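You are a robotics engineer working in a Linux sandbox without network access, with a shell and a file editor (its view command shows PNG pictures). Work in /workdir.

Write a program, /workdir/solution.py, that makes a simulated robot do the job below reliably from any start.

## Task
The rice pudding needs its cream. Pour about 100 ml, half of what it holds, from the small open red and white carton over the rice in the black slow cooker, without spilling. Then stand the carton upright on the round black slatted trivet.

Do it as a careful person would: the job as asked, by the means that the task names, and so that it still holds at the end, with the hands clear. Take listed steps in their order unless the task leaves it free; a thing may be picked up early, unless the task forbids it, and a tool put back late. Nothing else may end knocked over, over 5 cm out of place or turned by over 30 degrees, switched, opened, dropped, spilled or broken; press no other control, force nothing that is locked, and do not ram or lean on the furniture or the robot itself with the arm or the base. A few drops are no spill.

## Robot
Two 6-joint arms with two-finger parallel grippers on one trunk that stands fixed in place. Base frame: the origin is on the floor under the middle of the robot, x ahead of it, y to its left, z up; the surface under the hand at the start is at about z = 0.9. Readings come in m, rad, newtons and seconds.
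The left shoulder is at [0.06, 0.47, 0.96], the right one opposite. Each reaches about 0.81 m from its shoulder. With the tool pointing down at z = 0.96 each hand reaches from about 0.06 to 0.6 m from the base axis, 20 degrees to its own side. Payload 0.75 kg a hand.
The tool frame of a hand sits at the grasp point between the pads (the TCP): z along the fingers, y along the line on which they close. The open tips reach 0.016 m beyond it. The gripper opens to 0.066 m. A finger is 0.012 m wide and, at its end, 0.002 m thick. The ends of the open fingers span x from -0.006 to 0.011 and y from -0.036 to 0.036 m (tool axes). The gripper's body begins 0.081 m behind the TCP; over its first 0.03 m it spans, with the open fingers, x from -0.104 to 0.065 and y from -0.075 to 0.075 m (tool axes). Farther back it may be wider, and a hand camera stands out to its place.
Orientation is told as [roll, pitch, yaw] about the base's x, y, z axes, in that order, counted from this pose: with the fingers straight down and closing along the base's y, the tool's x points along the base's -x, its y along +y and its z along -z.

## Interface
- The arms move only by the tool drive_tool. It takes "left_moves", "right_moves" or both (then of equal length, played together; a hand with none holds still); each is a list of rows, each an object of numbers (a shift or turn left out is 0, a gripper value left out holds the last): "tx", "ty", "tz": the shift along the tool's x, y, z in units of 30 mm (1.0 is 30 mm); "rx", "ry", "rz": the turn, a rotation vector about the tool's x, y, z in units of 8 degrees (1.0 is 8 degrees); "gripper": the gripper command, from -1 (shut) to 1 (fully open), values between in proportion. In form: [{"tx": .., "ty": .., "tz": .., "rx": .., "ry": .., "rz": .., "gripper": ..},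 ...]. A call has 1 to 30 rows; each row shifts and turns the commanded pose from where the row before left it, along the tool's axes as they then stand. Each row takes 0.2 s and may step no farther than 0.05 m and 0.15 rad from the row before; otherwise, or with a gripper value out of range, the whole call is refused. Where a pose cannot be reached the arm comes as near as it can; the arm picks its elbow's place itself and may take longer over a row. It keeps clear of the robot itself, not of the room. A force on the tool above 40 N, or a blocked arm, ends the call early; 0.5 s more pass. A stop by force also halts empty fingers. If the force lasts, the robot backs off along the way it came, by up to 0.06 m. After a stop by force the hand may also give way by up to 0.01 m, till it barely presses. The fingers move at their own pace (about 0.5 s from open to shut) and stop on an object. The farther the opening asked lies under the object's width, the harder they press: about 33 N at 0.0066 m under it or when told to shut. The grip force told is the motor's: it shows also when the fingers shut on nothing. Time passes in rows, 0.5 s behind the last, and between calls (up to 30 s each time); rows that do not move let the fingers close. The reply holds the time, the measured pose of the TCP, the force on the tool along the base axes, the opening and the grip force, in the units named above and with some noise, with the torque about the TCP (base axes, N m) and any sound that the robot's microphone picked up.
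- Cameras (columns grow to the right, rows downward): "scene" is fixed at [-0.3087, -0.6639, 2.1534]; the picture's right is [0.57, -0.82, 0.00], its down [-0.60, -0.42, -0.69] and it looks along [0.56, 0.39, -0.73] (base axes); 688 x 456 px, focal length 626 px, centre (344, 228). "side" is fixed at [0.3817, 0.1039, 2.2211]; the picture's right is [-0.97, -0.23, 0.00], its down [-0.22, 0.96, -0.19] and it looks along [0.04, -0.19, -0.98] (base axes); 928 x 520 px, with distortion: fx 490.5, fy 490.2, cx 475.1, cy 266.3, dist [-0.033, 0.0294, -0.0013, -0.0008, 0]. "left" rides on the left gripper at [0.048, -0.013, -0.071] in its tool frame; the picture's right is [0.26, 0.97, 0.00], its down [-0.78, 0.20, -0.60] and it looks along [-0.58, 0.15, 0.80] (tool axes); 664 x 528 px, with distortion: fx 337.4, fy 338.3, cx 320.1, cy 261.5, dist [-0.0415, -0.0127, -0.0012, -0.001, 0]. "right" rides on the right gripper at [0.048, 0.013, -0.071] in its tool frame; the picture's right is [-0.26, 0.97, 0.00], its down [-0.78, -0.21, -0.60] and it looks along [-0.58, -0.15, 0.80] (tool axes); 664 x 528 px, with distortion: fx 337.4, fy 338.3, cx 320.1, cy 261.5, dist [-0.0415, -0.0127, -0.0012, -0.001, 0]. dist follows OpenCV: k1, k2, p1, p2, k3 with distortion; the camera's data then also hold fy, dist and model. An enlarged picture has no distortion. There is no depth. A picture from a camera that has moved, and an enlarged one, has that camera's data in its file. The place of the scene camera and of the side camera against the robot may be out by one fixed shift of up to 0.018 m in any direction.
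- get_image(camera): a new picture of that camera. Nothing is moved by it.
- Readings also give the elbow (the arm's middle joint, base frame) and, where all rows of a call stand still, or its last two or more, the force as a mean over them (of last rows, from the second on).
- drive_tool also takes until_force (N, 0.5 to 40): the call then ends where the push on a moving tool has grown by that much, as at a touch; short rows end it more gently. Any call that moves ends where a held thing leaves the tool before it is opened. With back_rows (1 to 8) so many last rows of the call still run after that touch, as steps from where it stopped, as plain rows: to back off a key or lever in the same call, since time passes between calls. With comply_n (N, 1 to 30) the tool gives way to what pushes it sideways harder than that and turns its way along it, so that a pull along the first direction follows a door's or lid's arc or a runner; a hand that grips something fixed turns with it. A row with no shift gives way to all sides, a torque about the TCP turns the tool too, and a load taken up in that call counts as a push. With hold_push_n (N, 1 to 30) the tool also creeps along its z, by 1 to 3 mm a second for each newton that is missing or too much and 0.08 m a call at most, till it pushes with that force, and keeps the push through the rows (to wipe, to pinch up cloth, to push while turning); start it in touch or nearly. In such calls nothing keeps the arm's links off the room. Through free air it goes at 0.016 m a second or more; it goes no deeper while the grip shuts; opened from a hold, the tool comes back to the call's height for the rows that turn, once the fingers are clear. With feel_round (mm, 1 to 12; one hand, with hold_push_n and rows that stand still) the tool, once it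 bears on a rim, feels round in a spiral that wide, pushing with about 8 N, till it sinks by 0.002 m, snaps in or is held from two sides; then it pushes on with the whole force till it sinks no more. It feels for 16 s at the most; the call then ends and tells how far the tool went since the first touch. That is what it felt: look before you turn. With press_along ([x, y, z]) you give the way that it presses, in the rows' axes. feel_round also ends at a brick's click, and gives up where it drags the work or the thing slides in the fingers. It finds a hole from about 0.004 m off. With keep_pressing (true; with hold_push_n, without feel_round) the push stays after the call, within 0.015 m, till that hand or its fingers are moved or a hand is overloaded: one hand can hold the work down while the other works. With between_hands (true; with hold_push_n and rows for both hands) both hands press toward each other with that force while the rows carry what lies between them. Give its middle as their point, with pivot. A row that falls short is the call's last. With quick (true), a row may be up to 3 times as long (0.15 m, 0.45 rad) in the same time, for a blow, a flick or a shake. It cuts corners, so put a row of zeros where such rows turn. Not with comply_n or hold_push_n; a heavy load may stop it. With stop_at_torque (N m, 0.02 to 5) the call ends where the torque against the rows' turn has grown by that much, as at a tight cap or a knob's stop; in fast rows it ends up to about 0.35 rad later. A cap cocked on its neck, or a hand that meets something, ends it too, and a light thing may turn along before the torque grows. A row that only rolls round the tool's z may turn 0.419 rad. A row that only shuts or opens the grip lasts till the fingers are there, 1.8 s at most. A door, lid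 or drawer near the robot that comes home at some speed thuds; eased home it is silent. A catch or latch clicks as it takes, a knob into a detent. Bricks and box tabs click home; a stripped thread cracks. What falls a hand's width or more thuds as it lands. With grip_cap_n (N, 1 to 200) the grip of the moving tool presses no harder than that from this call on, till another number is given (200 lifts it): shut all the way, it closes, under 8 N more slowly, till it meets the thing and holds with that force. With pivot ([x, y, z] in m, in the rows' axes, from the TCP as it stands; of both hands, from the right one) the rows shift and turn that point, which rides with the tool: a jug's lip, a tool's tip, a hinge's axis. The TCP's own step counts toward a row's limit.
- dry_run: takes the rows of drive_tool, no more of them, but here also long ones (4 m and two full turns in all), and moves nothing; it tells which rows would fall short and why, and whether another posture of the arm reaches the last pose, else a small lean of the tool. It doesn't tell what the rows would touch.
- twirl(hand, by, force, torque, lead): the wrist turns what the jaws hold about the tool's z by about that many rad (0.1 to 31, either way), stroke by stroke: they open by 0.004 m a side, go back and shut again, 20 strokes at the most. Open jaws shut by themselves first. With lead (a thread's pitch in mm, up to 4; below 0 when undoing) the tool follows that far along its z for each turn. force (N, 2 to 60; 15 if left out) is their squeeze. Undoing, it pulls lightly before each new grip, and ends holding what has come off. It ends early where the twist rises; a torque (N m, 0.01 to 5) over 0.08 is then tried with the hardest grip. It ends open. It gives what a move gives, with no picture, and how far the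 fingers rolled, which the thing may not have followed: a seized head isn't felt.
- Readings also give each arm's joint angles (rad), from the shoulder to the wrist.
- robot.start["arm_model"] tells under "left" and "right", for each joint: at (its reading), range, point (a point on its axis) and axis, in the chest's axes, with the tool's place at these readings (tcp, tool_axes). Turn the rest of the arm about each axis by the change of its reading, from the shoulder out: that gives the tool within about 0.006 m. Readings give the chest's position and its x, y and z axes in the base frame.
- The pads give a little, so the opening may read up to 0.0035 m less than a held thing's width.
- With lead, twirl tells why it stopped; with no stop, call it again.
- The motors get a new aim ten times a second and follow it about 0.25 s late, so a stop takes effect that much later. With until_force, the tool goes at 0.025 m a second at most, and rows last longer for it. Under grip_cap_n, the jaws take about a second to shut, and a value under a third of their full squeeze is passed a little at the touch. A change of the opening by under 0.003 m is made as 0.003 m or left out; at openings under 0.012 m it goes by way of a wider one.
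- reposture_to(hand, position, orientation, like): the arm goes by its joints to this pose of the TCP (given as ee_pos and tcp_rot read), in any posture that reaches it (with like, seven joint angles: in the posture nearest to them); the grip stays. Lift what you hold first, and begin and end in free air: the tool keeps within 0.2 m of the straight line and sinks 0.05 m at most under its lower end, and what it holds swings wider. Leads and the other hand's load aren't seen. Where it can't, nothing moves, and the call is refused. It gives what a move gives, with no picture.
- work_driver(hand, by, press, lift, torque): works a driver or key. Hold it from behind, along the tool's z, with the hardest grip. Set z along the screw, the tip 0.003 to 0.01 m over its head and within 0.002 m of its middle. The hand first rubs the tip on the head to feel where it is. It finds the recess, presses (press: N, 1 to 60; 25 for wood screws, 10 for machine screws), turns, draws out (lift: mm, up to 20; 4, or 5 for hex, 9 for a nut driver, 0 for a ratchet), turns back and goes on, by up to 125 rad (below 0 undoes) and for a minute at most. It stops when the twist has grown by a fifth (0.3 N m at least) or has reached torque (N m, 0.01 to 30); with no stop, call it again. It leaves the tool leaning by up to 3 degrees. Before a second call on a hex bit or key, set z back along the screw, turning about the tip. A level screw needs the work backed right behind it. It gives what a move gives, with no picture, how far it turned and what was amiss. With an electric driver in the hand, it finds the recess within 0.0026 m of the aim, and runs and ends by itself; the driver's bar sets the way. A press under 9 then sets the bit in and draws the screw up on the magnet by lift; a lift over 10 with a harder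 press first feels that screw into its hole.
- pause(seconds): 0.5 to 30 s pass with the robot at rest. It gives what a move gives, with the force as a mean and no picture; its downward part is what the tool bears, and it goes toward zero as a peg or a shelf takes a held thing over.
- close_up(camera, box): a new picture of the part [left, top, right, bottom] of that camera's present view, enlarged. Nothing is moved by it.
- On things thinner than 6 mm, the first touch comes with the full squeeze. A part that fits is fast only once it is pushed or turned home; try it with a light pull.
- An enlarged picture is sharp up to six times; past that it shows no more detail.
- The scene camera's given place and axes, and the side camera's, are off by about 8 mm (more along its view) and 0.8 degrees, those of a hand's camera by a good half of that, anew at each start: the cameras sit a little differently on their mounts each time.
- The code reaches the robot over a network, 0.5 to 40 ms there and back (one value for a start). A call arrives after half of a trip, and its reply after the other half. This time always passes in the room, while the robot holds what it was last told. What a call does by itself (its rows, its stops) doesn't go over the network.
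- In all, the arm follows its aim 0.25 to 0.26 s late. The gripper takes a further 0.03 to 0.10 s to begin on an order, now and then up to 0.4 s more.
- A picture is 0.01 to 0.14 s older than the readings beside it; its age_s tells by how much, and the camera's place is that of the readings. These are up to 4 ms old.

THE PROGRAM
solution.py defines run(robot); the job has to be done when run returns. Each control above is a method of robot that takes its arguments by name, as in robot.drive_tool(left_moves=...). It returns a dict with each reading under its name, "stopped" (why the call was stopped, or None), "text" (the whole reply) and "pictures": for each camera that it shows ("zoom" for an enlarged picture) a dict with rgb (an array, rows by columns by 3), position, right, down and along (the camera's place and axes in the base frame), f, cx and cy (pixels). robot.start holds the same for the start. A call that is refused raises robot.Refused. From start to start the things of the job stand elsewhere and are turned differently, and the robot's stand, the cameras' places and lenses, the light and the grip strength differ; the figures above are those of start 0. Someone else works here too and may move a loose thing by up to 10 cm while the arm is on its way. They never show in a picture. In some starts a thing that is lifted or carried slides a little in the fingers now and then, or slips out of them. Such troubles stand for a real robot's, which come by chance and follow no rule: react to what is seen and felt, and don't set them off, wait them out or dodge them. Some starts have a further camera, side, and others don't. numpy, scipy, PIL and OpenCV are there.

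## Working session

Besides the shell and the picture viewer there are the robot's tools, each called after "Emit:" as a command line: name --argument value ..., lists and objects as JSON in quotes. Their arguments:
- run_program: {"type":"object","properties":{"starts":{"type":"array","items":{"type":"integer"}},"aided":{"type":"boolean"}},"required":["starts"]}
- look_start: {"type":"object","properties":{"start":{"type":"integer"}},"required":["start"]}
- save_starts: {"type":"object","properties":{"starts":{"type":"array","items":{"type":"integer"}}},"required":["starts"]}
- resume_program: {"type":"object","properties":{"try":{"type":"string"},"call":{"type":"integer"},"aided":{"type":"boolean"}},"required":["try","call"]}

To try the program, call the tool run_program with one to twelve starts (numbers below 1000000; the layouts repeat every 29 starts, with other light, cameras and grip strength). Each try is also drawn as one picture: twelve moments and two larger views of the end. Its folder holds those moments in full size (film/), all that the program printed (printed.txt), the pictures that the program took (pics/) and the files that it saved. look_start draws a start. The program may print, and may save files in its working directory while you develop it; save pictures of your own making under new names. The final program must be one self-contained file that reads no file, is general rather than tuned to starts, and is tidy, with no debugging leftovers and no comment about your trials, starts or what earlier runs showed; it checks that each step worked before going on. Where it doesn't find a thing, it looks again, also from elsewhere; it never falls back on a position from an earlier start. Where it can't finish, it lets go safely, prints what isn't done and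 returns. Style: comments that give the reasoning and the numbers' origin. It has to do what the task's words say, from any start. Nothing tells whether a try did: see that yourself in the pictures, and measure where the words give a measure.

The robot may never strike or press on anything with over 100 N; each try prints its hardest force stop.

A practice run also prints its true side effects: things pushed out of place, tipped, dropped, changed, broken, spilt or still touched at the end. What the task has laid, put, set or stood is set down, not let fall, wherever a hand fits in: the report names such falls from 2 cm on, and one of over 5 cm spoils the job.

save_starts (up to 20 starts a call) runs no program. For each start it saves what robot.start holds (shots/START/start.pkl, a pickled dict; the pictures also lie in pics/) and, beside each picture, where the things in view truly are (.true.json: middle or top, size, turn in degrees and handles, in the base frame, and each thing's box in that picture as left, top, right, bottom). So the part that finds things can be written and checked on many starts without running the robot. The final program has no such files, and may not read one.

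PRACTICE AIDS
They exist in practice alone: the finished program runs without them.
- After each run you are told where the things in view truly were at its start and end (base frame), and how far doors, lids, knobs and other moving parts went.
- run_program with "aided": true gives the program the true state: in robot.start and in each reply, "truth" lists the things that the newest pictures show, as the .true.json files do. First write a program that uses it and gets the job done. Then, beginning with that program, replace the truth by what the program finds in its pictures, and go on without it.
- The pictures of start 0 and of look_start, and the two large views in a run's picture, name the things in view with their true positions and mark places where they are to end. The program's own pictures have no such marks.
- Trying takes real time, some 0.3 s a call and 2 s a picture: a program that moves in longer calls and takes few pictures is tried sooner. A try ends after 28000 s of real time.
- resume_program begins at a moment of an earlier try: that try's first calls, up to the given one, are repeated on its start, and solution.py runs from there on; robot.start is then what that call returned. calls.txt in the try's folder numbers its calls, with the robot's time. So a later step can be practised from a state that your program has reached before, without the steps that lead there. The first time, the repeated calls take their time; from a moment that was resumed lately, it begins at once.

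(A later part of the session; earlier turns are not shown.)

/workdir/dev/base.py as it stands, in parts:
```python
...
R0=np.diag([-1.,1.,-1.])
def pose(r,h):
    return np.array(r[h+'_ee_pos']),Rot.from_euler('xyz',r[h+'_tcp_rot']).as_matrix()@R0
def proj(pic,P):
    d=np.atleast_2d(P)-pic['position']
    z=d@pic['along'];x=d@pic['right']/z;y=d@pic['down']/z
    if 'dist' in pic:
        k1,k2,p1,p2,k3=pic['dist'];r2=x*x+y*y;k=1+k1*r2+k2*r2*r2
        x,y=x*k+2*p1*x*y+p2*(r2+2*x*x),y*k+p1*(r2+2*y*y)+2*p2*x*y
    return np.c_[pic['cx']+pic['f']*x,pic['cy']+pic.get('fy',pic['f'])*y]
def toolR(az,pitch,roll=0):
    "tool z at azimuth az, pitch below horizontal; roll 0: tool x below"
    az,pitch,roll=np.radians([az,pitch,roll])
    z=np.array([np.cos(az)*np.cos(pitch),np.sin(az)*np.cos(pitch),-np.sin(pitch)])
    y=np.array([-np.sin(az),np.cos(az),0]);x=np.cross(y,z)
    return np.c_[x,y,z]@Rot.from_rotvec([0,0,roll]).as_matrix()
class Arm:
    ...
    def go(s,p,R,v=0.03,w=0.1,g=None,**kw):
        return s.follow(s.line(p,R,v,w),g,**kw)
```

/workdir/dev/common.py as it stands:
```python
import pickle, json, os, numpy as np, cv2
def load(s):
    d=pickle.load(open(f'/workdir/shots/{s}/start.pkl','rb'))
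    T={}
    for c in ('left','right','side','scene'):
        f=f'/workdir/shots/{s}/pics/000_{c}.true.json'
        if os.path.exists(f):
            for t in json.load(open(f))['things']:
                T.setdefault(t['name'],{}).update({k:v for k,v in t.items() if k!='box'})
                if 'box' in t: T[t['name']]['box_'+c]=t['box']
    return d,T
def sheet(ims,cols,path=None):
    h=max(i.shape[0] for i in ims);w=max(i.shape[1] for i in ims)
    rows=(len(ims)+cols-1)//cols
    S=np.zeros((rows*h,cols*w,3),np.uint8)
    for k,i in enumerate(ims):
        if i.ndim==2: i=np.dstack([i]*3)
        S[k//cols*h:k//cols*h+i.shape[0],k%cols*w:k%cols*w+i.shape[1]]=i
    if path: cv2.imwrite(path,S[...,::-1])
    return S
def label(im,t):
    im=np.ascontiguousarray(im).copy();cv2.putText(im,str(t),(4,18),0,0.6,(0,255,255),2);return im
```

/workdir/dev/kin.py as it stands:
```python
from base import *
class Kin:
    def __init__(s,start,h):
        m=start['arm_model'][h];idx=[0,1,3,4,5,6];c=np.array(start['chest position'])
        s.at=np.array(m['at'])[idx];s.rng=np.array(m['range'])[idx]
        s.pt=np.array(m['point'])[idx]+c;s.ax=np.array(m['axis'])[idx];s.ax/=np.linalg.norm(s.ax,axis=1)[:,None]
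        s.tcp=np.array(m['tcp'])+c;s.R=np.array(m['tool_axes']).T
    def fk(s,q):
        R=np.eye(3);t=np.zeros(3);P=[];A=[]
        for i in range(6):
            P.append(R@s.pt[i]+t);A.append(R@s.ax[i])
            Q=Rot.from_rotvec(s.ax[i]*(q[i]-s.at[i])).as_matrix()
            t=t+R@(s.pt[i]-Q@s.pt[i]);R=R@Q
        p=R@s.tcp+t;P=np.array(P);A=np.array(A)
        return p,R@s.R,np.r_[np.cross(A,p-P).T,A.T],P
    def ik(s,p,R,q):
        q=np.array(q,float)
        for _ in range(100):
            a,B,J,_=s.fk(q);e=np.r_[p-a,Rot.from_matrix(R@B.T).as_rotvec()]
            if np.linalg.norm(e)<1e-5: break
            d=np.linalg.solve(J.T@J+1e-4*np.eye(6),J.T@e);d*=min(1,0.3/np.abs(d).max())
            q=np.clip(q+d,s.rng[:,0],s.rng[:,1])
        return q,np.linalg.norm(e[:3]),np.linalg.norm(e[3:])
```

Emit:
run_program --starts '[0]' --aided true

```text
start 0: the program ran to its end; ended at 142 s after 105 calls; force stops 2, the hardest at 40 N; side effects: cream carton is still touched; picture: runs/004_start0/film.png
truly, at the start (base frame, m): heavy cream carton middle [0.39, -0.05, 0.966], turned -90.0 degrees; stoneware crock middle [0.75, -0.35, 1.008], turned -90.0 degrees; trivet middle [0.356, 0.221, 0.909], turned 5.0 degrees; lid middle [0.33, -0.25, 0.905], turned -90.0 degrees; stoneware jug middle [0.62, -0.556, 0.993], turned 94.0 degrees; measuring cup middle [0.62, 0.54, 0.926], turned -15.0 degrees; slow cooker dial middle [0.603, -0.35, 0.943], turned to 0.0 degrees (shut 0.0, open 180.0); cinnamon sugar jar middle [0.594, -0.23, 0.981], turned -90.0 degrees; spoon middle [0.61, 0.42, 0.909], turned 10.0 degrees; top drawer middle [0.495, 0.475, 0.778], slid to 0.0 (shut 0.0, open 0.465)
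truly, at the end (base frame, m): heavy cream carton middle [0.501, -0.468, 1.232], turned -164.0 degrees; stoneware crock middle [0.75, -0.35, 1.008], turned -90.0 degrees; trivet middle [0.356, 0.221, 0.909], turned 5.0 degrees; stoneware jug middle [0.62, -0.556, 0.993], turned 94.0 degrees; mesh strainer middle [0.57, 0.059, 1.018], turned -38.0 degrees; wooden spoon middle [0.702, -0.29, 1.042], turned -5.0 degrees; slow cooker dial middle [0.603, -0.35, 0.943], turned to 0.0 degrees (shut 0.0, open 180.0); mixing bowl middle [0.611, 0.026, 0.974], turned -90.0 degrees; speckled bowl middle [0.827, 0.217, 1.127], turned -90.0 degrees; cinnamon sugar jar middle [0.594, -0.23, 0.981], turned -90.0 degrees; canister lid middle [0.827, 0.217, 1.085], turned -18.0 degrees; slow cooker middle [0.749, -0.35, 0.983], turned -90.0 degrees; cork stopper middle [0.747, -0.061, 0.974], turned -60.0 degrees; salt shaker middle [0.566, -0.094, 0.935], turned -90.0 degrees; lid middle [0.33, -0.25, 0.905], turned -90.0 degrees; syrup bottle middle [0.816, -0.051, 1.014], turned -125.0 degrees
truly, parts that move: slow cooker dial turns from 0 (shut) to 180 (open) degrees: 0 at the start, 0 to 0 on the way, 0 at the end; top drawer slides from 0 (shut) to 465 (open) mm: 0 at the start, 0 to 0 on the way, 0 at the end; clear jar wire bail turns from 0 (shut) to 104 (open) degrees: 104 at the start, 104 to 104 on the way, 104 at the end
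0.21, -0.12] w 0.0549 12.9 None
TILT 90 [1.002, 0.532, -2.086] [19.8, 2.4, 2.6] []
t 114.9 cmd [ 0.7668 -0.4427  1.2234] err mm [-48.8   7.  -52.3] deg [40.1 17.5 -3.3] F [18.1, 1.6, 0.8] [0.21, 0.08, 0.02] w 0.0549 12.7 None
TILT 93 [1.038, 0.499, -2.061] [13.4, 1.4, -1.9] []
t 119.5 cmd [ 0.75  -0.38   1.245] err mm [-47.2 -38.5 -44.6] deg [-8.   3.3  0.2] F [-12.8, 0.2, -7.7] [-0.09, -0.36, -0.06] w 0.0549 12.6 None
t 122.2 cmd [ 0.55 -0.43  1.26] err mm [-38.6 -36.5 -35.1] deg [-7.4  3.8  0.1] F [15.9, -0.1, 8.3] [-0.1, -0.37, -0.17] w 0.0549 13.2 None
t 123.1 cmd [ 0.55 -0.43  1.3 ] err mm [-47.4 -33.  -27.8] deg [-7.5  2.7  0. ] F [-13.7, 0.1, -18.2] [0.04, -0.33, 0.02] w 0.0549 13.0 None
t 124.6 cmd [ 0.55 -0.43  1.26] err mm [-40.8 -37.3 -36.5] deg [-7.4  4.4  0.3] F [18.0, -0.2, 10.0] [-0.1, 0.41, 0.05] w 0.0549 12.4 None
   WEIGH 0.04 [0.5087, -0.4674, 1.2231] [15.9, -0.6, 9.1] [-0.05, 0.41, 0.1] [-0.091, -0.176, 0.0, 1.475, 0.269, 0.969, 2.679]
t 128.0 cmd [ 0.55 -0.43  1.22] err mm [-43.3 -42.9 -36.3] deg [-7.4  4.4  0.4] F [17.3, -0.8, 8.5] [-0.09, 0.32, 0.13] w 0.0549 13.0 None
t 129.5 cmd [ 0.55 -0.43  1.26] err mm [-49.5 -38.5 -31.1] deg [-7.5  3.2 -0. ] F [-11.8, 0.3, -14.8] [0.08, -0.36, -0.05] w 0.0549 12.3 None
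   WEIGH -0.04 [0.5007, -0.4682, 1.2299] [-10.0, 0.3, -13.9] [0.06, -0.36, 0.02] [-0.096, -0.209, 0.0, 1.497, 0.272, 0.958, 2.672]
t 132.9 cmd [ 0.55 -0.43  1.3 ] err mm [-48.4 -33.  -28.5] deg [-7.5  2.8 -0.1] F [-13.9, 0.1, -18.1] [0.1, -0.32, -0.03] w 0.0549 13.0 None
t 134.4 cmd [ 0.55 -0.43  1.26] err mm [-40.4 -36.8 -35.7] deg [-7.4  4.4  0.1] F [17.4, -1.6, 11.0] [-0.09, 0.41, 0.05] w 0.0549 12.7 None
   WEIGH 0.04 [0.5091, -0.4667, 1.2239] [13.3, 0.2, 5.3] [-0.09, 0.3, 0.02] [-0.089, -0.175, 0.0, 1.473, 0.267, 0.969, 2.681]
t 137.9 cmd [ 0.55 -0.43  1.22] err mm [-41.8 -41.9 -34.5] deg [-7.4  4.4  0.3] F [17.6, -0.5, 7.5] [-0.06, 0.38, 0.08] w 0.0549 13.0 None
t 139.4 cmd [ 0.55 -0.43  1.26] err mm [-48.5 -38.7 -30. ] deg [-7.5  3.2  0.1] F [-10.5, 0.4, -15.2] [0.05, -0.38, -0.05] w 0.0549 12.9 None
   WEIGH -0.04 [0.5015, -0.4686, 1.2315] [-9.9, -0.5, -12.6] [0.08, -0.35, -0.06] [-0.096, -0.204, 0.0, 1.489, 0.272, 0.962, 2.672]
[{'name': 'heavy cream carton', 'centre': [0.501, -0.468, 1.232], 'size': [0.057, 0.057, 0.133], 'yaw': -164.0, 'tilt': 9, 'foot_top_z': [1.16, 1.304]}, {'name': 'stoneware crock', 'centre': [0.75, -0.35, 1.008], 'size': [0.4, 0.287, 0.153], 'yaw': -90.0, 'tilt': 0, 'foot_top_z': [0.932, 1.085]}]
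```

```bash
cd /workdir; cut -c1-220 runs/004_start0/printed.txt | head -75
```

```text
t 4.2 cmd [ 0.39 -0.22  1.16] err mm [-1.1 -3.7 -1.8] deg [-0.7  0.  -0.7] F [-14.5, -4.1, -10.6] [-0.04, -0.22, -0.23] w 0.0661 0.0 None
t 9.4 cmd [ 0.39 -0.16  1.14] err mm [  6.2   0.6 -12.5] deg [-1.1  1.   0.2] F [17.8, 5.7, 5.3] [-0.2, 0.11, 0.37] w 0.0661 0.1 None
t 12.7 cmd [ 0.55 -0.43  1.26] err mm [-1.   1.6 -1.9] deg [0.  0.2 0.2] F [-15.6, 0.9, -15.4] [0.09, -0.35, -0.05] w 0.0661 0.0 None
t 13.6 cmd [ 0.55 -0.43  1.3 ] err mm [ 0.4  0.2 -3.2] deg [-0.   0.2 -0. ] F [-16.6, 0.2, -17.7] [0.09, -0.28, -0.03] w 0.0661 0.2 None
t 15.1 cmd [ 0.55 -0.43  1.26] err mm [  7.3  -0.8 -13.8] deg [-0.   1.8 -0.2] F [18.0, -0.2, 13.1] [-0.1, 0.4, 0.05] w 0.0661 0.1 None
   WEIGH 0.04 [0.5568, -0.4307, 1.2459] [17.4, -0.1, 11.7] [-0.08, 0.33, 0.08] [-0.012, -0.024, 0.0, 1.272, 0.283, 0.948, 2.827]
t 18.5 cmd [ 0.55 -0.43  1.22] err mm [  6.1  -0.8 -13. ] deg [-0.   1.7 -0.1] F [18.4, 1.0, 11.6] [-0.08, 0.36, 0.05] w 0.0661 0.1 None
t 20.0 cmd [ 0.55 -0.43  1.26] err mm [-2.5 -0.3 -2.9] deg [-0.   0.2  0.1] F [-16.1, 0.1, -14.3] [0.08, -0.4, -0.02] w 0.0661 0.1 None
   WEIGH -0.04 [0.5477, -0.4304, 1.2583] [-13.8, 1.2, -12.9] [0.05, -0.31, -0.01] [-0.012, -0.058, 0.0, 1.285, 0.286, 0.941, 2.82]
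t 23.4 cmd [ 0.55 -0.43  1.3 ] err mm [-2.2 -0.7 -2.5] deg [-0.   0.1 -0.2] F [-15.8, -0.8, -17.9] [0.07, -0.3, -0.02] w 0.0661 0.0 None
t 25.0 cmd [ 0.55 -0.43  1.26] err mm [  7.8  -0.5 -12.8] deg [ 0.   1.9 -0. ] F [19.9, 0.6, 14.8] [-0.13, 0.42, 0.07] w 0.0661 0.0 None
   WEIGH 0.04 [0.5575, -0.4306, 1.2471] [15.6, 0.4, 10.1] [-0.11, 0.36, 0.06] [-0.012, -0.021, 0.0, 1.264, 0.284, 0.953, 2.827]
t 28.4 cmd [ 0.55 -0.43  1.22] err mm [  6.9  -0.9 -12.5] deg [-0.   1.8 -0. ] F [18.7, 0.9, 11.0] [-0.09, 0.35, 0.09] w 0.0661 0.0 None
t 29.9 cmd [ 0.55 -0.43  1.26] err mm [-2.3 -0.7 -1.9] deg [-0.1  0.1  0. ] F [-15.4, -0.4, -13.9] [0.14, -0.35, -0.05] w 0.0661 0.1 None
   WEIGH -0.04 [0.5483, -0.4309, 1.2591] [-13.0, 0.1, -12.9] [0.07, -0.33, -0.08] [-0.014, -0.056, 0.0, 1.279, 0.29, 0.944, 2.817]
t 35.7 cmd [ 0.39 -0.16  1.14] err mm [ 0.3 -3.  -4.9] deg [-0.6  0.1 -0.7] F [-13.7, -5.7, -7.1] [-0.1, -0.2, -0.32] w 0.0661 0.1 None
t 37.2 cmd [ 0.388 -0.11   1.   ] err mm [ 1.3 -0.8  5.5] deg [-0.2 -0.5 -0.1] F [3.4, 0.1, 6.6] [-0.02, 0.12, 0.27] w 0.0661 0.0 None
t 39.4 cmd [ 0.388 -0.045  0.965] err mm [-0.7 -3.4 -3.4] deg [-0.7  0.3 -0.2] F [-12.7, -10.4, 1.3] [-0.02, 0.13, 0.34] w 0.0661 0.1 None
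t 40.7 cmd [ 0.388 -0.045  0.965] err mm [-0.3 -2.3 -3.4] deg [-0.7  0.1 -0.1] F [-13.3, -10.0, 1.3] [-0.22, -0.14, -0.09] w 0.0549 13.6 None
t 42.2 cmd [ 0.388 -0.045  1.015] err mm [  2.4  -0.9 -29.3] deg [-2.4  2.1 -0.2] F [-0.9, 0.0, -11.4] [0.07, -0.19, -0.33] w 0.0549 12.5 None
t 45.3 cmd [ 0.39 -0.2   1.22] err mm [ 10.3   2.3 -20.5] deg [-1.2  2.3 -0.1] F [0.6, 2.1, -11.3] [0.0, -0.27, -0.22] w 0.0549 12.9 None
t 49.6 cmd [ 0.55 -0.43  1.26] err mm [-1.6  1.5 -5.2] deg [0.  1.1 0.3] F [-16.4, 0.3, -14.8] [0.02, 0.4, 0.19] w 0.0549 13.0 None
t 50.5 cmd [ 0.55 -0.43  1.3 ] err mm [-0.1  0.5 -3.7] deg [0.1 0.5 0. ] F [-17.4, 1.4, -20.6] [0.07, -0.3, 0.03] w 0.0549 12.1 None
t 52.1 cmd [ 0.55 -0.43  1.26] err mm [  9.8  -0.6 -16.4] deg [ 0.1  2.4 -0.1] F [20.7, 0.4, 12.9] [-0.06, 0.4, 0.04] w 0.0549 13.0 None
   WEIGH 0.04 [0.559, -0.4305, 1.243] [17.9, -0.1, 10.3] [-0.15, 0.38, 0.03] [-0.012, -0.014, 0.0, 1.264, 0.283, 0.958, 2.829]
t 55.5 cmd [ 0.55 -0.43  1.22] err mm [  8.1  -0.8 -15.8] deg [ 0.   2.5 -0.1] F [19.8, 0.2, 8.7] [-0.12, 0.35, 0.03] w 0.0549 13.1 None
t 57.0 cmd [ 0.55 -0.43  1.26] err mm [-1.3 -0.7 -3.7] deg [ 0.1  0.6 -0.2] F [-15.9, 0.5, -17.6] [0.12, -0.39, -0.08] w 0.0549 12.2 None
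   WEIGH -0.04 [0.5486, -0.4305, 1.2573] [-13.7, -0.6, -14.4] [0.09, -0.32, -0.04] [-0.012, -0.052, 0.0, 1.278, 0.284, 0.949, 2.826]
t 60.4 cmd [ 0.55 -0.43  1.3 ] err mm [ 0.1 -0.5 -3.8] deg [0.1 0.5 0.1] F [-17.1, 1.1, -20.9] [0.08, -0.29, 0.02] w 0.0549 12.5 None
t 61.9 cmd [ 0.55 -0.43  1.26] err mm [ 10.   -2.  -16.7] deg [ 0.1  2.4 -0.4] F [21.1, 0.0, 12.1] [-0.15, 0.43, 0.05] w 0.0549 13.1 None
   WEIGH 0.04 [0.5596, -0.4317, 1.2425] [19.1, -0.4, 10.2] [-0.1, 0.36, 0.03] [-0.014, -0.014, 0.0, 1.264, 0.283, 0.956, 2.831]
t 65.3 cmd [ 0.55 -0.43  1.22] err mm [  8.2  -1.9 -15.7] deg [-0.   2.4 -0.4] F [19.8, -0.9, 9.3] [-0.11, 0.33, 0.03] w 0.0549 12.7 None
t 66.8 cmd [ 0.55 -0.43  1.26] err mm [-0.9 -1.1 -4.2] deg [ 0.   0.6 -0.1] F [-15.8, 0.1, -17.4] [0.08, -0.35, -0.01] w 0.0549 12.5 None
   WEIGH -0.04 [0.5493, -0.4308, 1.2567] [-14.1, 0.7, -14.9] [0.11, -0.36, -0.08] [-0.014, -0.051, 0.0, 1.278, 0.286, 0.949, 2.824]
t 72.7 cmd [0.35 0.3  1.3 ] err mm [ 1.2  1.5 -1.3] deg [0.6 0.2 0.4] F [5.0, 0.2, 9.5] [0.27, 0.21, -0.09] w 0.0661 0.1 None
t 77.0 cmd [0.35 0.3  1.3 ] err mm [ 0.3 -1.9 -2.5] deg [-21.4  26.5  20.1] F [2.5, 2.4, 0.4] [0.01, 0.32, -0.19] w 0.0661 0.1 None
t 79.9 cmd [0.47 0.   1.3 ] err mm [88.8 77.3 18.3] deg [-19.9  26.9  19.8] F [-8.7, 8.3, -7.0] [-0.11, -0.09, -0.05] w 0.0661 0.0 None
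t 82.0 cmd [ 0.75  -0.38   1.245] err mm [-67.6 -21.1  -3.1] deg [-0.1  1.4 -0.3] F [-15.6, -0.7, -10.2] [0.11, -0.36, 0.03] w 0.0549 12.8 None
t 84.2 cmd [ 0.7646 -0.4344  1.21  ] err mm [-69.3  16.    6.9] deg [38.6 13.6 -1.2] F [-30.0, -2.3, -21.2] [-0.06, -0.38, -0.02] w 0.0549 12.7 stopped in row 9 (right hand): the force on the tool passed its limit at 40 
t 85.2 cmd [ 0.765  -0.4359  1.209 ] err mm [-63.6  13.6  -7.3] deg [39.1 14.6 -2.1] F [25.9, 1.3, 12.9] [0.08, 0.38, -0.03] w 0.0549 13.2 None
TILT 63 [0.579, 0.839, -2.403] [26.5, 2.0, 11.9] []
t 88.4 cmd [ 0.7654 -0.4374  1.2085] err mm [-58.8  16.  -22.4] deg [39.2 15.7 -2.2] F [-5.7, -1.0, -4.3] [-0.09, -0.33, 0.03] w 0.0549 12.9 stopped in row 2 (right hand): the force on the tool passed its limit at 40 N (
TILT 66 [0.624, 0.807, -2.361] [-5.2, 0.1, -3.8] []
t 91.3 cmd [ 0.7657 -0.4386  1.2083] err mm [-56.1  15.1 -32.6] deg [39.8 16.7 -2.7] F [25.1, 2.3, 11.5] [0.1, 0.37, -0.02] w 0.0549 12.9 None
TILT 69 [0.662, 0.771, -2.334] [22.4, 2.4, 11.0] []
t 94.2 cmd [ 0.766  -0.4397  1.2085] err mm [-53.5  15.1 -39.5] deg [39.7 17.2 -2.9] F [30.8, 3.8, 12.8] [0.16, 0.4, -0.04] w 0.0549 13.0 None
TILT 72 [0.714, 0.738, -2.291] [26.1, 2.6, 10.1] []
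t 97.2 cmd [ 0.7662 -0.4406  1.2092] err mm [-51.8  15.3 -45.2] deg [40.1 17.6 -3.2] F [35.8, 3.7, 12.5] [0.14, 0.43, -0.08] w 0.0549 12.8 None
TILT 75 [0.761, 0.705, -2.255] [29.5, 4.1, 9.3] []
t 100.1 cmd [ 0.7665 -0.4414  1.2104] err mm [-51.5  14.7 -48.6] deg [40.  18.  -3.2] F [27.2, 2.4, 6.1] [0.21, 0.1, -0.02] w 0.0549 13.1 None
TILT 78 [0.806, 0.67, -2.222] [25.3, 2.7, 3.7] []
t 103.0 cmd [ 0.7666 -0.442   1.212 ] err mm [-51.3  14.1 -49.5] deg [39.8 17.7 -3.2] F [36.9, 4.5, 11.2] [0.15, 0.43, -0.12] w 0.0549 13.1 None
TILT 81 [0.864, 0.637, -2.18] [33.3, 4.2, 10.0] []
t 106.0 cmd [ 0.7667 -0.4424  1.2142] err mm [-50.6  12.8 -50. ] deg [39.8 17.7 -3.2] F [31.1, 3.8, 7.6] [0.19, 0.18, -0.04] w 0.0549 12.7 None
TILT 84 [0.911, 0.604, -2.147] [26.4, 4.0, 5.9] []
t 108.9 cmd [ 0.7668 -0.4427  1.2168] err mm [-49.8  11.2 -51. ] deg [40.1 17.7 -3.4] F [29.4, 4.5, 7.6] [0.18, 0.3, -0.12] w 0.0549 13.1 None
TILT 87 [0.953, 0.569, -2.119] [19.5, 1.7, 0.9] []
t 112.0 cmd [ 0.7668 -0.4428  1.22  ] err mm [-49.6   8.9 -52.5] deg [39.9 17.5 -3.3] F [23.7, 3.6, 4.1] [0.16, 0.21, -0.12] w 0.0549 12.9 None
TILT 90 [1.002, 0.532, -2.086] [19.8, 2.4, 2.6] []
t 114.9 cmd [ 0.7668 -0.4427  1.2234] err mm [-48.8   7.  -52.3] deg [40.1 17.5 -3.3] F [18.1, 1.6, 0.8] [0.21, 0.08, 0.02] w 0.0549 12.7 None
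TILT 93 [1.038, 0.499, -2.061] [13.4, 1.4, -1.9] []
t 119.5 cmd [ 0.75  -0.38   1.245] err mm [-47.2 -38.5 -44.6] deg [-8.   3.3  0.2] F [-12.8, 0.2, -7.7] [-0.09, -0.36, -0.06] w 0.0549 12.6 None
t 122.2 cmd [ 0.55 -0.43  1.26] err mm [-38.6 -36.5 -35.1] deg [-7.4  3.8  0.1] F [15.9, -0.1, 8.3] [-0.1, -0.37, -0.17] w 0.0549 13.2 None
t 123.1 cmd [ 0.55 -0.43  1.3 ] err mm [-47.4 -33.  -27.8] deg [-7.5  2.7  0. ] F [-13.7, 0.1, -18.2] [0.04, -0.33, 0.02] w 0.0549 13.0 None
t 124.6 cmd [ 0.55 -0.43  1.26] err mm [-40.8 -37.3 -36.5] deg [-7.4  4.4  0.3] F [18.0, -0.2, 10.0] [-0.1, 0.41, 0.05] w 0.0549 12.4 None
   WEIGH 0.04 [0.5087, -0.4674, 1.2231] [15.9, -0.6, 9.1] [-0.05, 0.41, 0.1] [-0.091, -0.176, 0.0, 1.475, 0.269, 0.969, 2.679]
t 128.0 cmd [ 0.55 -0.43  1.22] err mm [-43.3 -42.9 -36.3] deg [-7.4  4.4  0.4] F [17.3, -0.8, 8.5] [-0.09, 0.32, 0.13] w 0.0549 13.0 None
t 129.5 cmd [ 0.55 -0.43  1.26] err mm [-49.5 -38.5 -31.1] deg [-7.5  3.2 -0. ] F [-11.8, 0.3, -14.8] [0.08, -0.36, -0.05] w 0.0549 12.3 None
   WEIGH -0.04 [0.5007, -0.4682, 1.2299] [-10.0, 0.3, -13.9] [0.06, -0.36, 0.02] [-0.096, -0.209, 0.0, 1.497, 0.272, 0.958, 2.672]
t 132.9 cmd [ 0.55 -0.43  1.3 ] err mm [-48.4 -33.  -28.5] deg [-7.5  2.8 -0.1] F [-13.9, 0.1, -18.1] [0.1, -0.32, -0.03] w 0.0549 13.0 None
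t 134.4 cmd [ 0.55 -0.43  1.26] err mm [-40.4 -36.8 -35.7] deg [-7.4  4.4  0.1] F [17.4, -1.6, 11.0] [-0.09, 0.41, 0.05] w 0.0549 12.7 None
   WEIGH 0.04 [0.5091, -0.4667, 1.2239] [13.3, 0.2, 5.3] [-0.09, 0.3, 0.02] [-0.089, -0.175, 0.0, 1.473, 0.267, 0.969, 2.681]
t 137.9 cmd [ 0.55 -0.43  1.22] err mm [-41.8 -41.9 -34.5] deg [-7.4  4.4  0.3] F [17.6, -0.5, 7.5] [-0.06, 0.38, 0.08] w 0.0549 13.0 None
t 139.4 cmd [ 0.55 -0.43  1.26] err mm [-48.5 -38.7 -30. ] deg [-7.5  3.2  0.1] F [-10.5, 0.4, -15.2] [0.05, -0.38, -0.05] w 0.0549 12.9 None
   WEIGH -0.04 [0.5015, -0.4686, 1.2315] [-9.9, -0.5, -12.6] [0.08, -0.35, -0.06] [-0.096, -0.204, 0.0, 1.489, 0.272, 0.962, 2.672]
```

View /workdir/runs/004_start0/film.png

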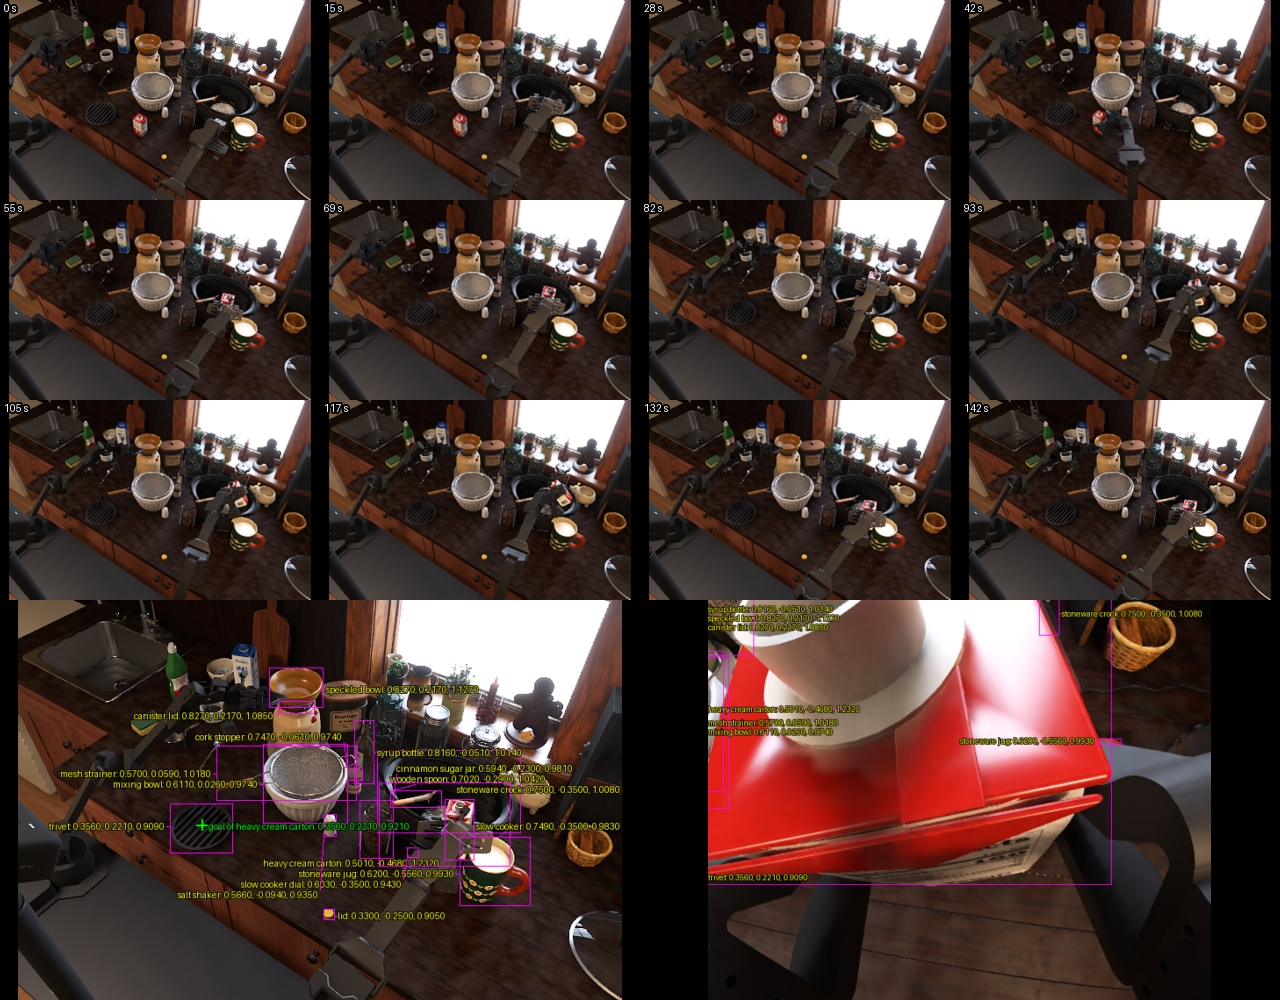

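```bash
cd /workdir/dev; cat > t2.py <<'E'
from common import *;from kin import *
np.set_printoptions(precision=2,suppress=True,linewidth=200)
d,T=load(0);k=Kin(d,'right')
for F,M,q in (([17.4,-0.1,11.7],[-0.08,0.33,0.08],[-0.012,-0.024,1.272,0.283,0.948,2.827]),([-13.8,1.2,-12.9],[0.05,-0.31,-0.01],[-0.012,-0.058,1.285,0.286,0.941,2.82]),
  ([15.6,0.4,10.1],[-0.11,0.36,0.06],[-0.012,-0.021,1.264,0.284,0.953,2.827]),([17.9,-0.1,10.3],[-0.15,0.38,0.03],[-0.012,-0.014,1.264,0.283,0.958,2.829]),([-13.7,-0.6,-14.4],[0.09,-0.32,-0.04],[-0.012,-0.052,1.278,0.284,0.949,2.826]),
  ([-14.3,-3.9,-8.8],[-0.05,-0.28,-0.27],[0.314,-0.047,1.621,0.744,1.346,-1.333])):
    J=k.fk(q)[2];print(J.T@np.r_[F,M])
print(k.pt,k.tcp)
q0=np.array([0,0,1.2,0.2,0.9,2.8])
for x in(0.55,0.6,0.65,0.7,0.73,0.76):
  for pit in(0,15,30):
    q,e,_=k.ik(np.array([x,-0.43,1.19]),toolR(10,pit,150),q0);print(x,pit,q,round(e,3))
E
python3 t2.py; python3 -c "
from common import *
import glob
fs=sorted(glob.glob('../runs/004_start0/pics/0*.png'))[4:9];print(fs)
sheet([cv2.imread(f)[...,::-1] for f in fs],3,'a.png')"
```

```text
[-0.65 -0.51 -5.14  0.21 -3.55 -0.04]
[ 1.12  1.86  5.51 -0.13  3.38 -0.02]
[-0.36 -0.19 -4.35  0.21 -3.05 -0.04]
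[-0.73  0.3  -4.51  0.07 -3.37 -0.05]
[ 0.21  2.65  6.16 -0.45  3.53  0.03]
[ 1.96  0.84  4.91 -1.2   2.82 -0.  ]
[[ 0.06 -0.47  0.91]
 [ 0.06 -0.47  0.96]
 [ 0.02 -0.47  1.26]
 [ 0.21 -0.47  1.33]
 [ 0.3  -0.47  1.36]
 [ 0.3  -0.47  1.25]] [ 0.3  -0.47  1.16]
0.55 0 [ 0.02 -0.19  2.01  2.58  0.3   0.01] 0.0
0.55 15 [ 0.02 -0.19  1.84  0.69  0.23  1.9 ] 0.0
0.55 30 [ 0.03 -0.13  1.62  0.22  0.62  2.37] 0.0
0.6 0 [ 0.02 -0.02  1.84  2.55  0.29  0.05] 0.0
0.6 15 [ 0.02 -0.03  1.67  0.66  0.25  1.93] 0.0
0.6 30 [0.03 0.04 1.42 0.21 0.65 2.37] 0.0
0.65 0 [0.01 0.13 1.64 2.45 0.26 0.15] 0.0
0.65 15 [0.02 0.14 1.46 0.58 0.28 2.02] 0.0
0.65 30 [0.02 0.22 1.18 0.2  0.71 2.39] 0.0
0.7 0 [0.01 0.3  1.4  2.24 0.21 0.37] 0.0
0.7 15 [0.01 0.32 1.2  0.47 0.35 2.13] 0.0
0.7 30 [0.02 0.44 0.85 0.18 0.82 2.41] 0.0
0.73 0 [0.01 0.41 1.23 1.98 0.18 0.63] 0.0
0.73 15 [0.01 0.44 1.01 0.4  0.41 2.21] 0.0
0.73 30 [0.02 0.64 0.5  0.16 0.96 2.45] 0.0
0.76 0 [0.01 0.53 1.03 1.55 0.16 1.07] 0.0
0.76 15 [0.01 0.6  0.75 0.33 0.51 2.29] 0.0
0.76 30 [0.02 0.87 0.08 0.14 1.14 2.48] 0.021
['../runs/004_start0/pics/023_right.png', '../runs/004_start0/pics/024_zoom.png', '../runs/004_start0/pics/026_right.png', '../runs/004_start0/pics/028_right.png', '../runs/004_start0/pics/031_right.png']
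```

View /workdir/dev/a.png

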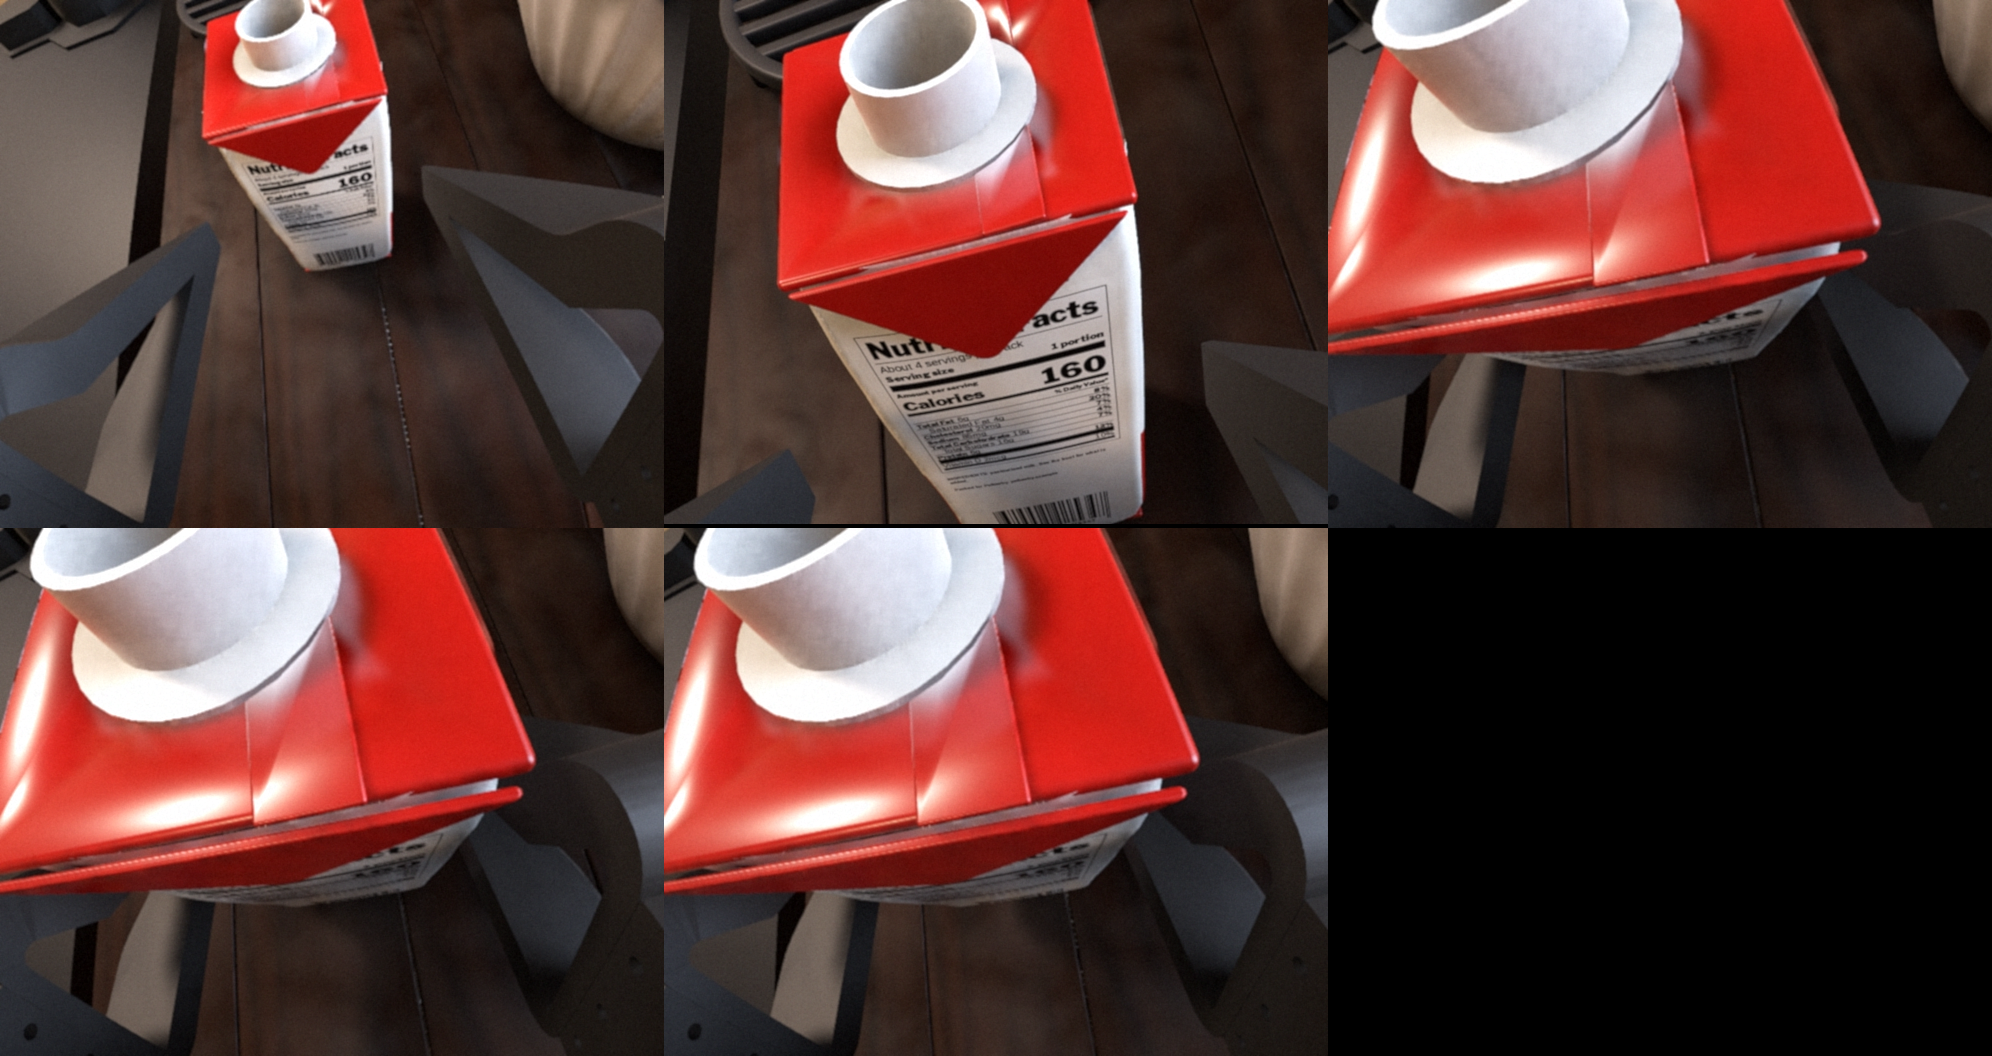

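```bash
cd /workdir; cat > dev/base2.py <<'E'
Q6=[0,1,3,4,5,6]
class Arm2(Arm):
    def __init__(s,robot,h):
        super().__init__(robot,h);s.k=Kin(robot.start,h);s.q=np.array(robot.start[h+'_joint angles'])[Q6]
    def follow(s,way,g=None,**kw):
        for p,R in way:
            q,e,f=s.k.ik(p,R,s.q)
            assert e<1e-3 and f<1e-3 and np.abs(q-s.q).max()<0.6,(p,q,s.q,e,f)
            s.q=q
        r=super().follow(way,g,**kw)
        qm=np.array(r[s.h+'_joint angles'])[Q6]
        print('      q',s.q.round(2),'qerr',((qm-s.q)*1000).round(0))
        assert not r['stopped']
        return r
    def joints(s,p,R,seed,v=0.04,w=0.13):
        q,e,f=s.k.ik(np.array(p,float),R,seed);assert e<1e-3 and f<1e-3,(q,e,f)
        for n in range(1,200):
            way=[s.k.fk(s.q+(q-s.q)*i/n)[:2] for i in range(0,n+1)]
            if all(np.linalg.norm(a[0]-b[0])<v and Rot.from_matrix(a[1].T@b[1]).magnitude()<w for a,b in zip(way,way[1:])):break
        return s.follow(way[1:])
def zoom(robot,pic,cam,P,half):
    u,v=proj(pic,P)[0];h=half*pic['f']/((np.array(P)-pic['position'])@pic['along'])
    H,W=pic['rgb'].shape[:2];w=h*W/H
    return robot.close_up(camera=cam,box=[int(max(0,u-w)),int(max(0,v-h)),int(min(W,u+w)),int(min(H,v+h))])
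E
cat > dev/exp.py <<'E'
def run(robot):
    a=Arm2(robot,'right');l=Arm2(robot,'left')
    AL=22;G=toolR(90,AL,180)
    a.joints([0.39,-0.18,1.14],G,[0.5,0,1.6,1,1,2])
    a.go([0.388,-0.11,1.01],G)
    robot.get_image(camera='right')
    r=a.go([0.388,-0.050,0.990],G,v=0.01)
    a.go(a.p,G,g=-1,grip_cap_n=15)
    r=robot.get_image(camera='right')
    p,R=pose(a.r,'right');lipT=R.T@(np.array([0.39,-0.05,1.033])-p);axT=R.T@[0,0,1];print(lipT,axT)
    a.go(a.p+[0,0,0.07],G,v=0.01)
    a.go([0.39,-0.2,1.22],G,v=0.02)
    a.go([0.55,-0.40,1.24],toolR(25,AL,180),v=0.02,w=0.07)
    l.joints([0.42,0.02,1.28],toolR(-62,10,180),[0.5,0,1.6,-1,1,-2])
    lp=robot.get_image(camera='left')['pictures']['left']
    lip=np.array([0.725,-0.385,1.17])
    def at(t):
        R=toolR(4,15,180-t)
        return lip-R@lipT,R
    a.go(at(45)[0]+[-0.09,0,0.08],at(45)[1],v=0.02,w=0.07)
    a.go(*at(60),v=0.02,w=0.07)
    for t in range(62,101,2):
        a.follow([at(t-1),at(t)])
        r=robot.pause(seconds=2)
        p,R=pose(r,'right')
        r2=robot.get_image(camera='right')
        zoom(robot,lp,'left',[0.75,-0.37,1.1],0.18)
        r2=zoom(robot,robot.start['pictures']['scene'],'scene',[0.75,-0.37,1.1],0.18)
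        print('TILT',t,np.degrees(np.arccos((R@axT)[2])).round(1),[t['tilt'] for t in r2['truth'] if 'carton' in t['name']],[x for x in r['text'].split('\n') if 'sound' in x or 'hear' in x])
    a.follow([at(t) for t in range(95,59,-5)])
    a.go(at(45)[0]+[-0.09,0,0.08],at(45)[1],v=0.02,w=0.07)
    a.go([0.55,-0.40,1.24],toolR(25,AL,180),v=0.02,w=0.07)
    r=zoom(robot,robot.start['pictures']['side'],'side',[0.75,-0.35,0.95],0.13)
    print([t for t in r['truth'] if 'carton' in t['name'] or 'crock' in t['name']])
E
cat > dev/mk.sh <<'E'
cd /workdir/dev; (cat base.py; tail -n +2 kin.py; cat base2.py $1) > ../solution.py
E
sh dev/mk.sh exp.py
cat > dev/fake.py <<'E'
import sys;sys.path.insert(0,'/workdir')
from common import *
import solution as S
class F:
    def __init__(s,n):s.start,s.T=load(n);s.r=dict(s.start);s.r['truth']=list(s.T.values());s.start['truth']=s.r['truth']
    def __getattr__(s,n):return lambda **k:s.r
import io,contextlib
with contextlib.redirect_stdout(io.StringIO()) as o: S.run(F(int(sys.argv[1]) if len(sys.argv)>1 else 0))
print('\n'.join(x[:60] for x in o.getvalue().split('\n') if x.startswith('      q')))
E
cd dev; python3 fake.py
```

```text
Traceback (most recent call last):
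  File "/workdir/dev/fake.py", line 8, in <module>
    with contextlib.redirect_stdout(io.StringIO()) as o: S.run(F(int(sys.argv[1]) if len(sys.argv)>1 else 0))
                                                         ~~~~~^^^^^^^^^^^^^^^^^^^^^^^^^^^^^^^^^^^^^^^^^^^^^^^
  File "/workdir/solution.py", line 102, in run
    l.joints([0.42,0.02,1.28],toolR(-62,10,180),[0.5,0,1.6,-1,1,-2])
    ~~~~~~~~^^^^^^^^^^^^^^^^^^^^^^^^^^^^^^^^^^^^^^^^^^^^^^^^^^^^^^^^
  File "/workdir/solution.py", line 80, in joints
    q,e,f=s.k.ik(np.array(p,float),R,seed);assert e<1e-3 and f<1e-3,(q,e,f)
                                                  ^^^^^^^^^^^^^^^^^
AssertionError: (array([ 0.80215716,  0.10808515,  1.25086275,  0.63651621,  0.4756087 ,
       -3.05433   ]), np.float64(0.000587437142393566), np.float64(0.718907682197959))
```

```bash
cd /workdir/dev; sed -i 's/\[0.5,0,1.6,-1,1,-2\]/[0.5,0,1.6,1,1,2]/' exp.py; sh mk.sh exp.py
cat > fake.py <<'E'
import sys;sys.path.insert(0,'/workdir')
from common import *
import solution as S
from base import *
class F:
    def __init__(s,n):s.start,s.T=load(n);s.r=dict(s.start);s.r['truth']=list(s.T.values());s.start['truth']=s.r['truth']
    def drive_tool(s,**k):
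        for h in('left','right'):
            p,R=pose(s.r,h)
            for w in k.get(h+'_moves',[]):
                p=p+R@[w['tx'],w['ty'],w['tz']]*.03;R=R@Rot.from_rotvec(np.radians(8)*np.array([w['rx'],w['ry'],w['rz']])).as_matrix()
            s.r[h+'_ee_pos']=p;s.r[h+'_tcp_rot']=Rot.from_matrix(R@R0).as_euler('xyz')
        return s.r
    def __getattr__(s,n):return lambda **k:s.r
import io,contextlib
try:
  with contextlib.redirect_stdout(io.StringIO()) as o: S.run(F(int(sys.argv[1]) if len(sys.argv)>1 else 0))
finally: print('\n'.join(x.split('qerr')[0] for x in o.getvalue().split('\n') if x.startswith('      q')))
E
python3 fake.py
```

```text
      q [ 0.31 -0.03  1.76  1.22  1.23  1.53] 
      q [0.49 0.2  1.93 1.46 0.97 1.15] 
      q [0.62 0.32 1.82 1.54 0.86 1.14] 
      q [0.62 0.32 1.82 1.54 0.86 1.14] 
      q [0.62 0.22 1.71 1.36 0.88 1.41] 
      q [ 0.25 -0.06  1.52  1.16  1.38  1.77] 
      q [-0.03 -0.11  1.51  0.68  0.71  2.4 ] 
      q [0.8  0.11 1.25 0.64 0.47 2.51] 
      q [ 0.11  0.12  1.39 -0.14  0.32  2.5 ] 
      q [ 0.08  0.46  1.13 -0.04  0.24  2.13] 
      q [ 0.08  0.46  1.13 -0.03  0.25  2.09] 
      q [ 0.08  0.46  1.12 -0.02  0.25  2.05] 
      q [ 0.08  0.46  1.11 -0.02  0.26  2.01] 
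      q [ 0.07  0.46  1.11 -0.01  0.26  1.97] 
      q [ 0.07  0.47  1.1  -0.01  0.27  1.93] 
      q [ 0.07  0.47  1.09 -0.    0.27  1.89] 
      q [ 0.07  0.47  1.09 -0.    0.28  1.85] 
      q [0.07 0.47 1.08 0.   0.28 1.81] 
      q [0.07 0.47 1.07 0.   0.29 1.77] 
      q [0.07 0.47 1.07 0.01 0.29 1.74] 
      q [0.07 0.48 1.06 0.01 0.3  1.7 ] 
      q [0.07 0.48 1.05 0.01 0.3  1.66] 
      q [0.07 0.48 1.05 0.01 0.31 1.63] 
      q [0.07 0.48 1.04 0.01 0.31 1.59] 
      q [0.07 0.48 1.03 0.01 0.32 1.56] 
      q [0.07 0.48 1.02 0.01 0.33 1.52] 
      q [0.07 0.49 1.01 0.01 0.33 1.49] 
      q [0.07 0.49 1.01 0.01 0.34 1.45] 
      q [0.07 0.49 1.   0.01 0.34 1.42] 
      q [0.07 0.49 0.99 0.01 0.35 1.39] 
      q [ 0.08  0.46  1.13 -0.04  0.24  2.13] 
      q [ 0.11  0.12  1.39 -0.14  0.32  2.5 ] 
      q [-0.03 -0.11  1.51  0.68  0.71  2.4 ] 
```

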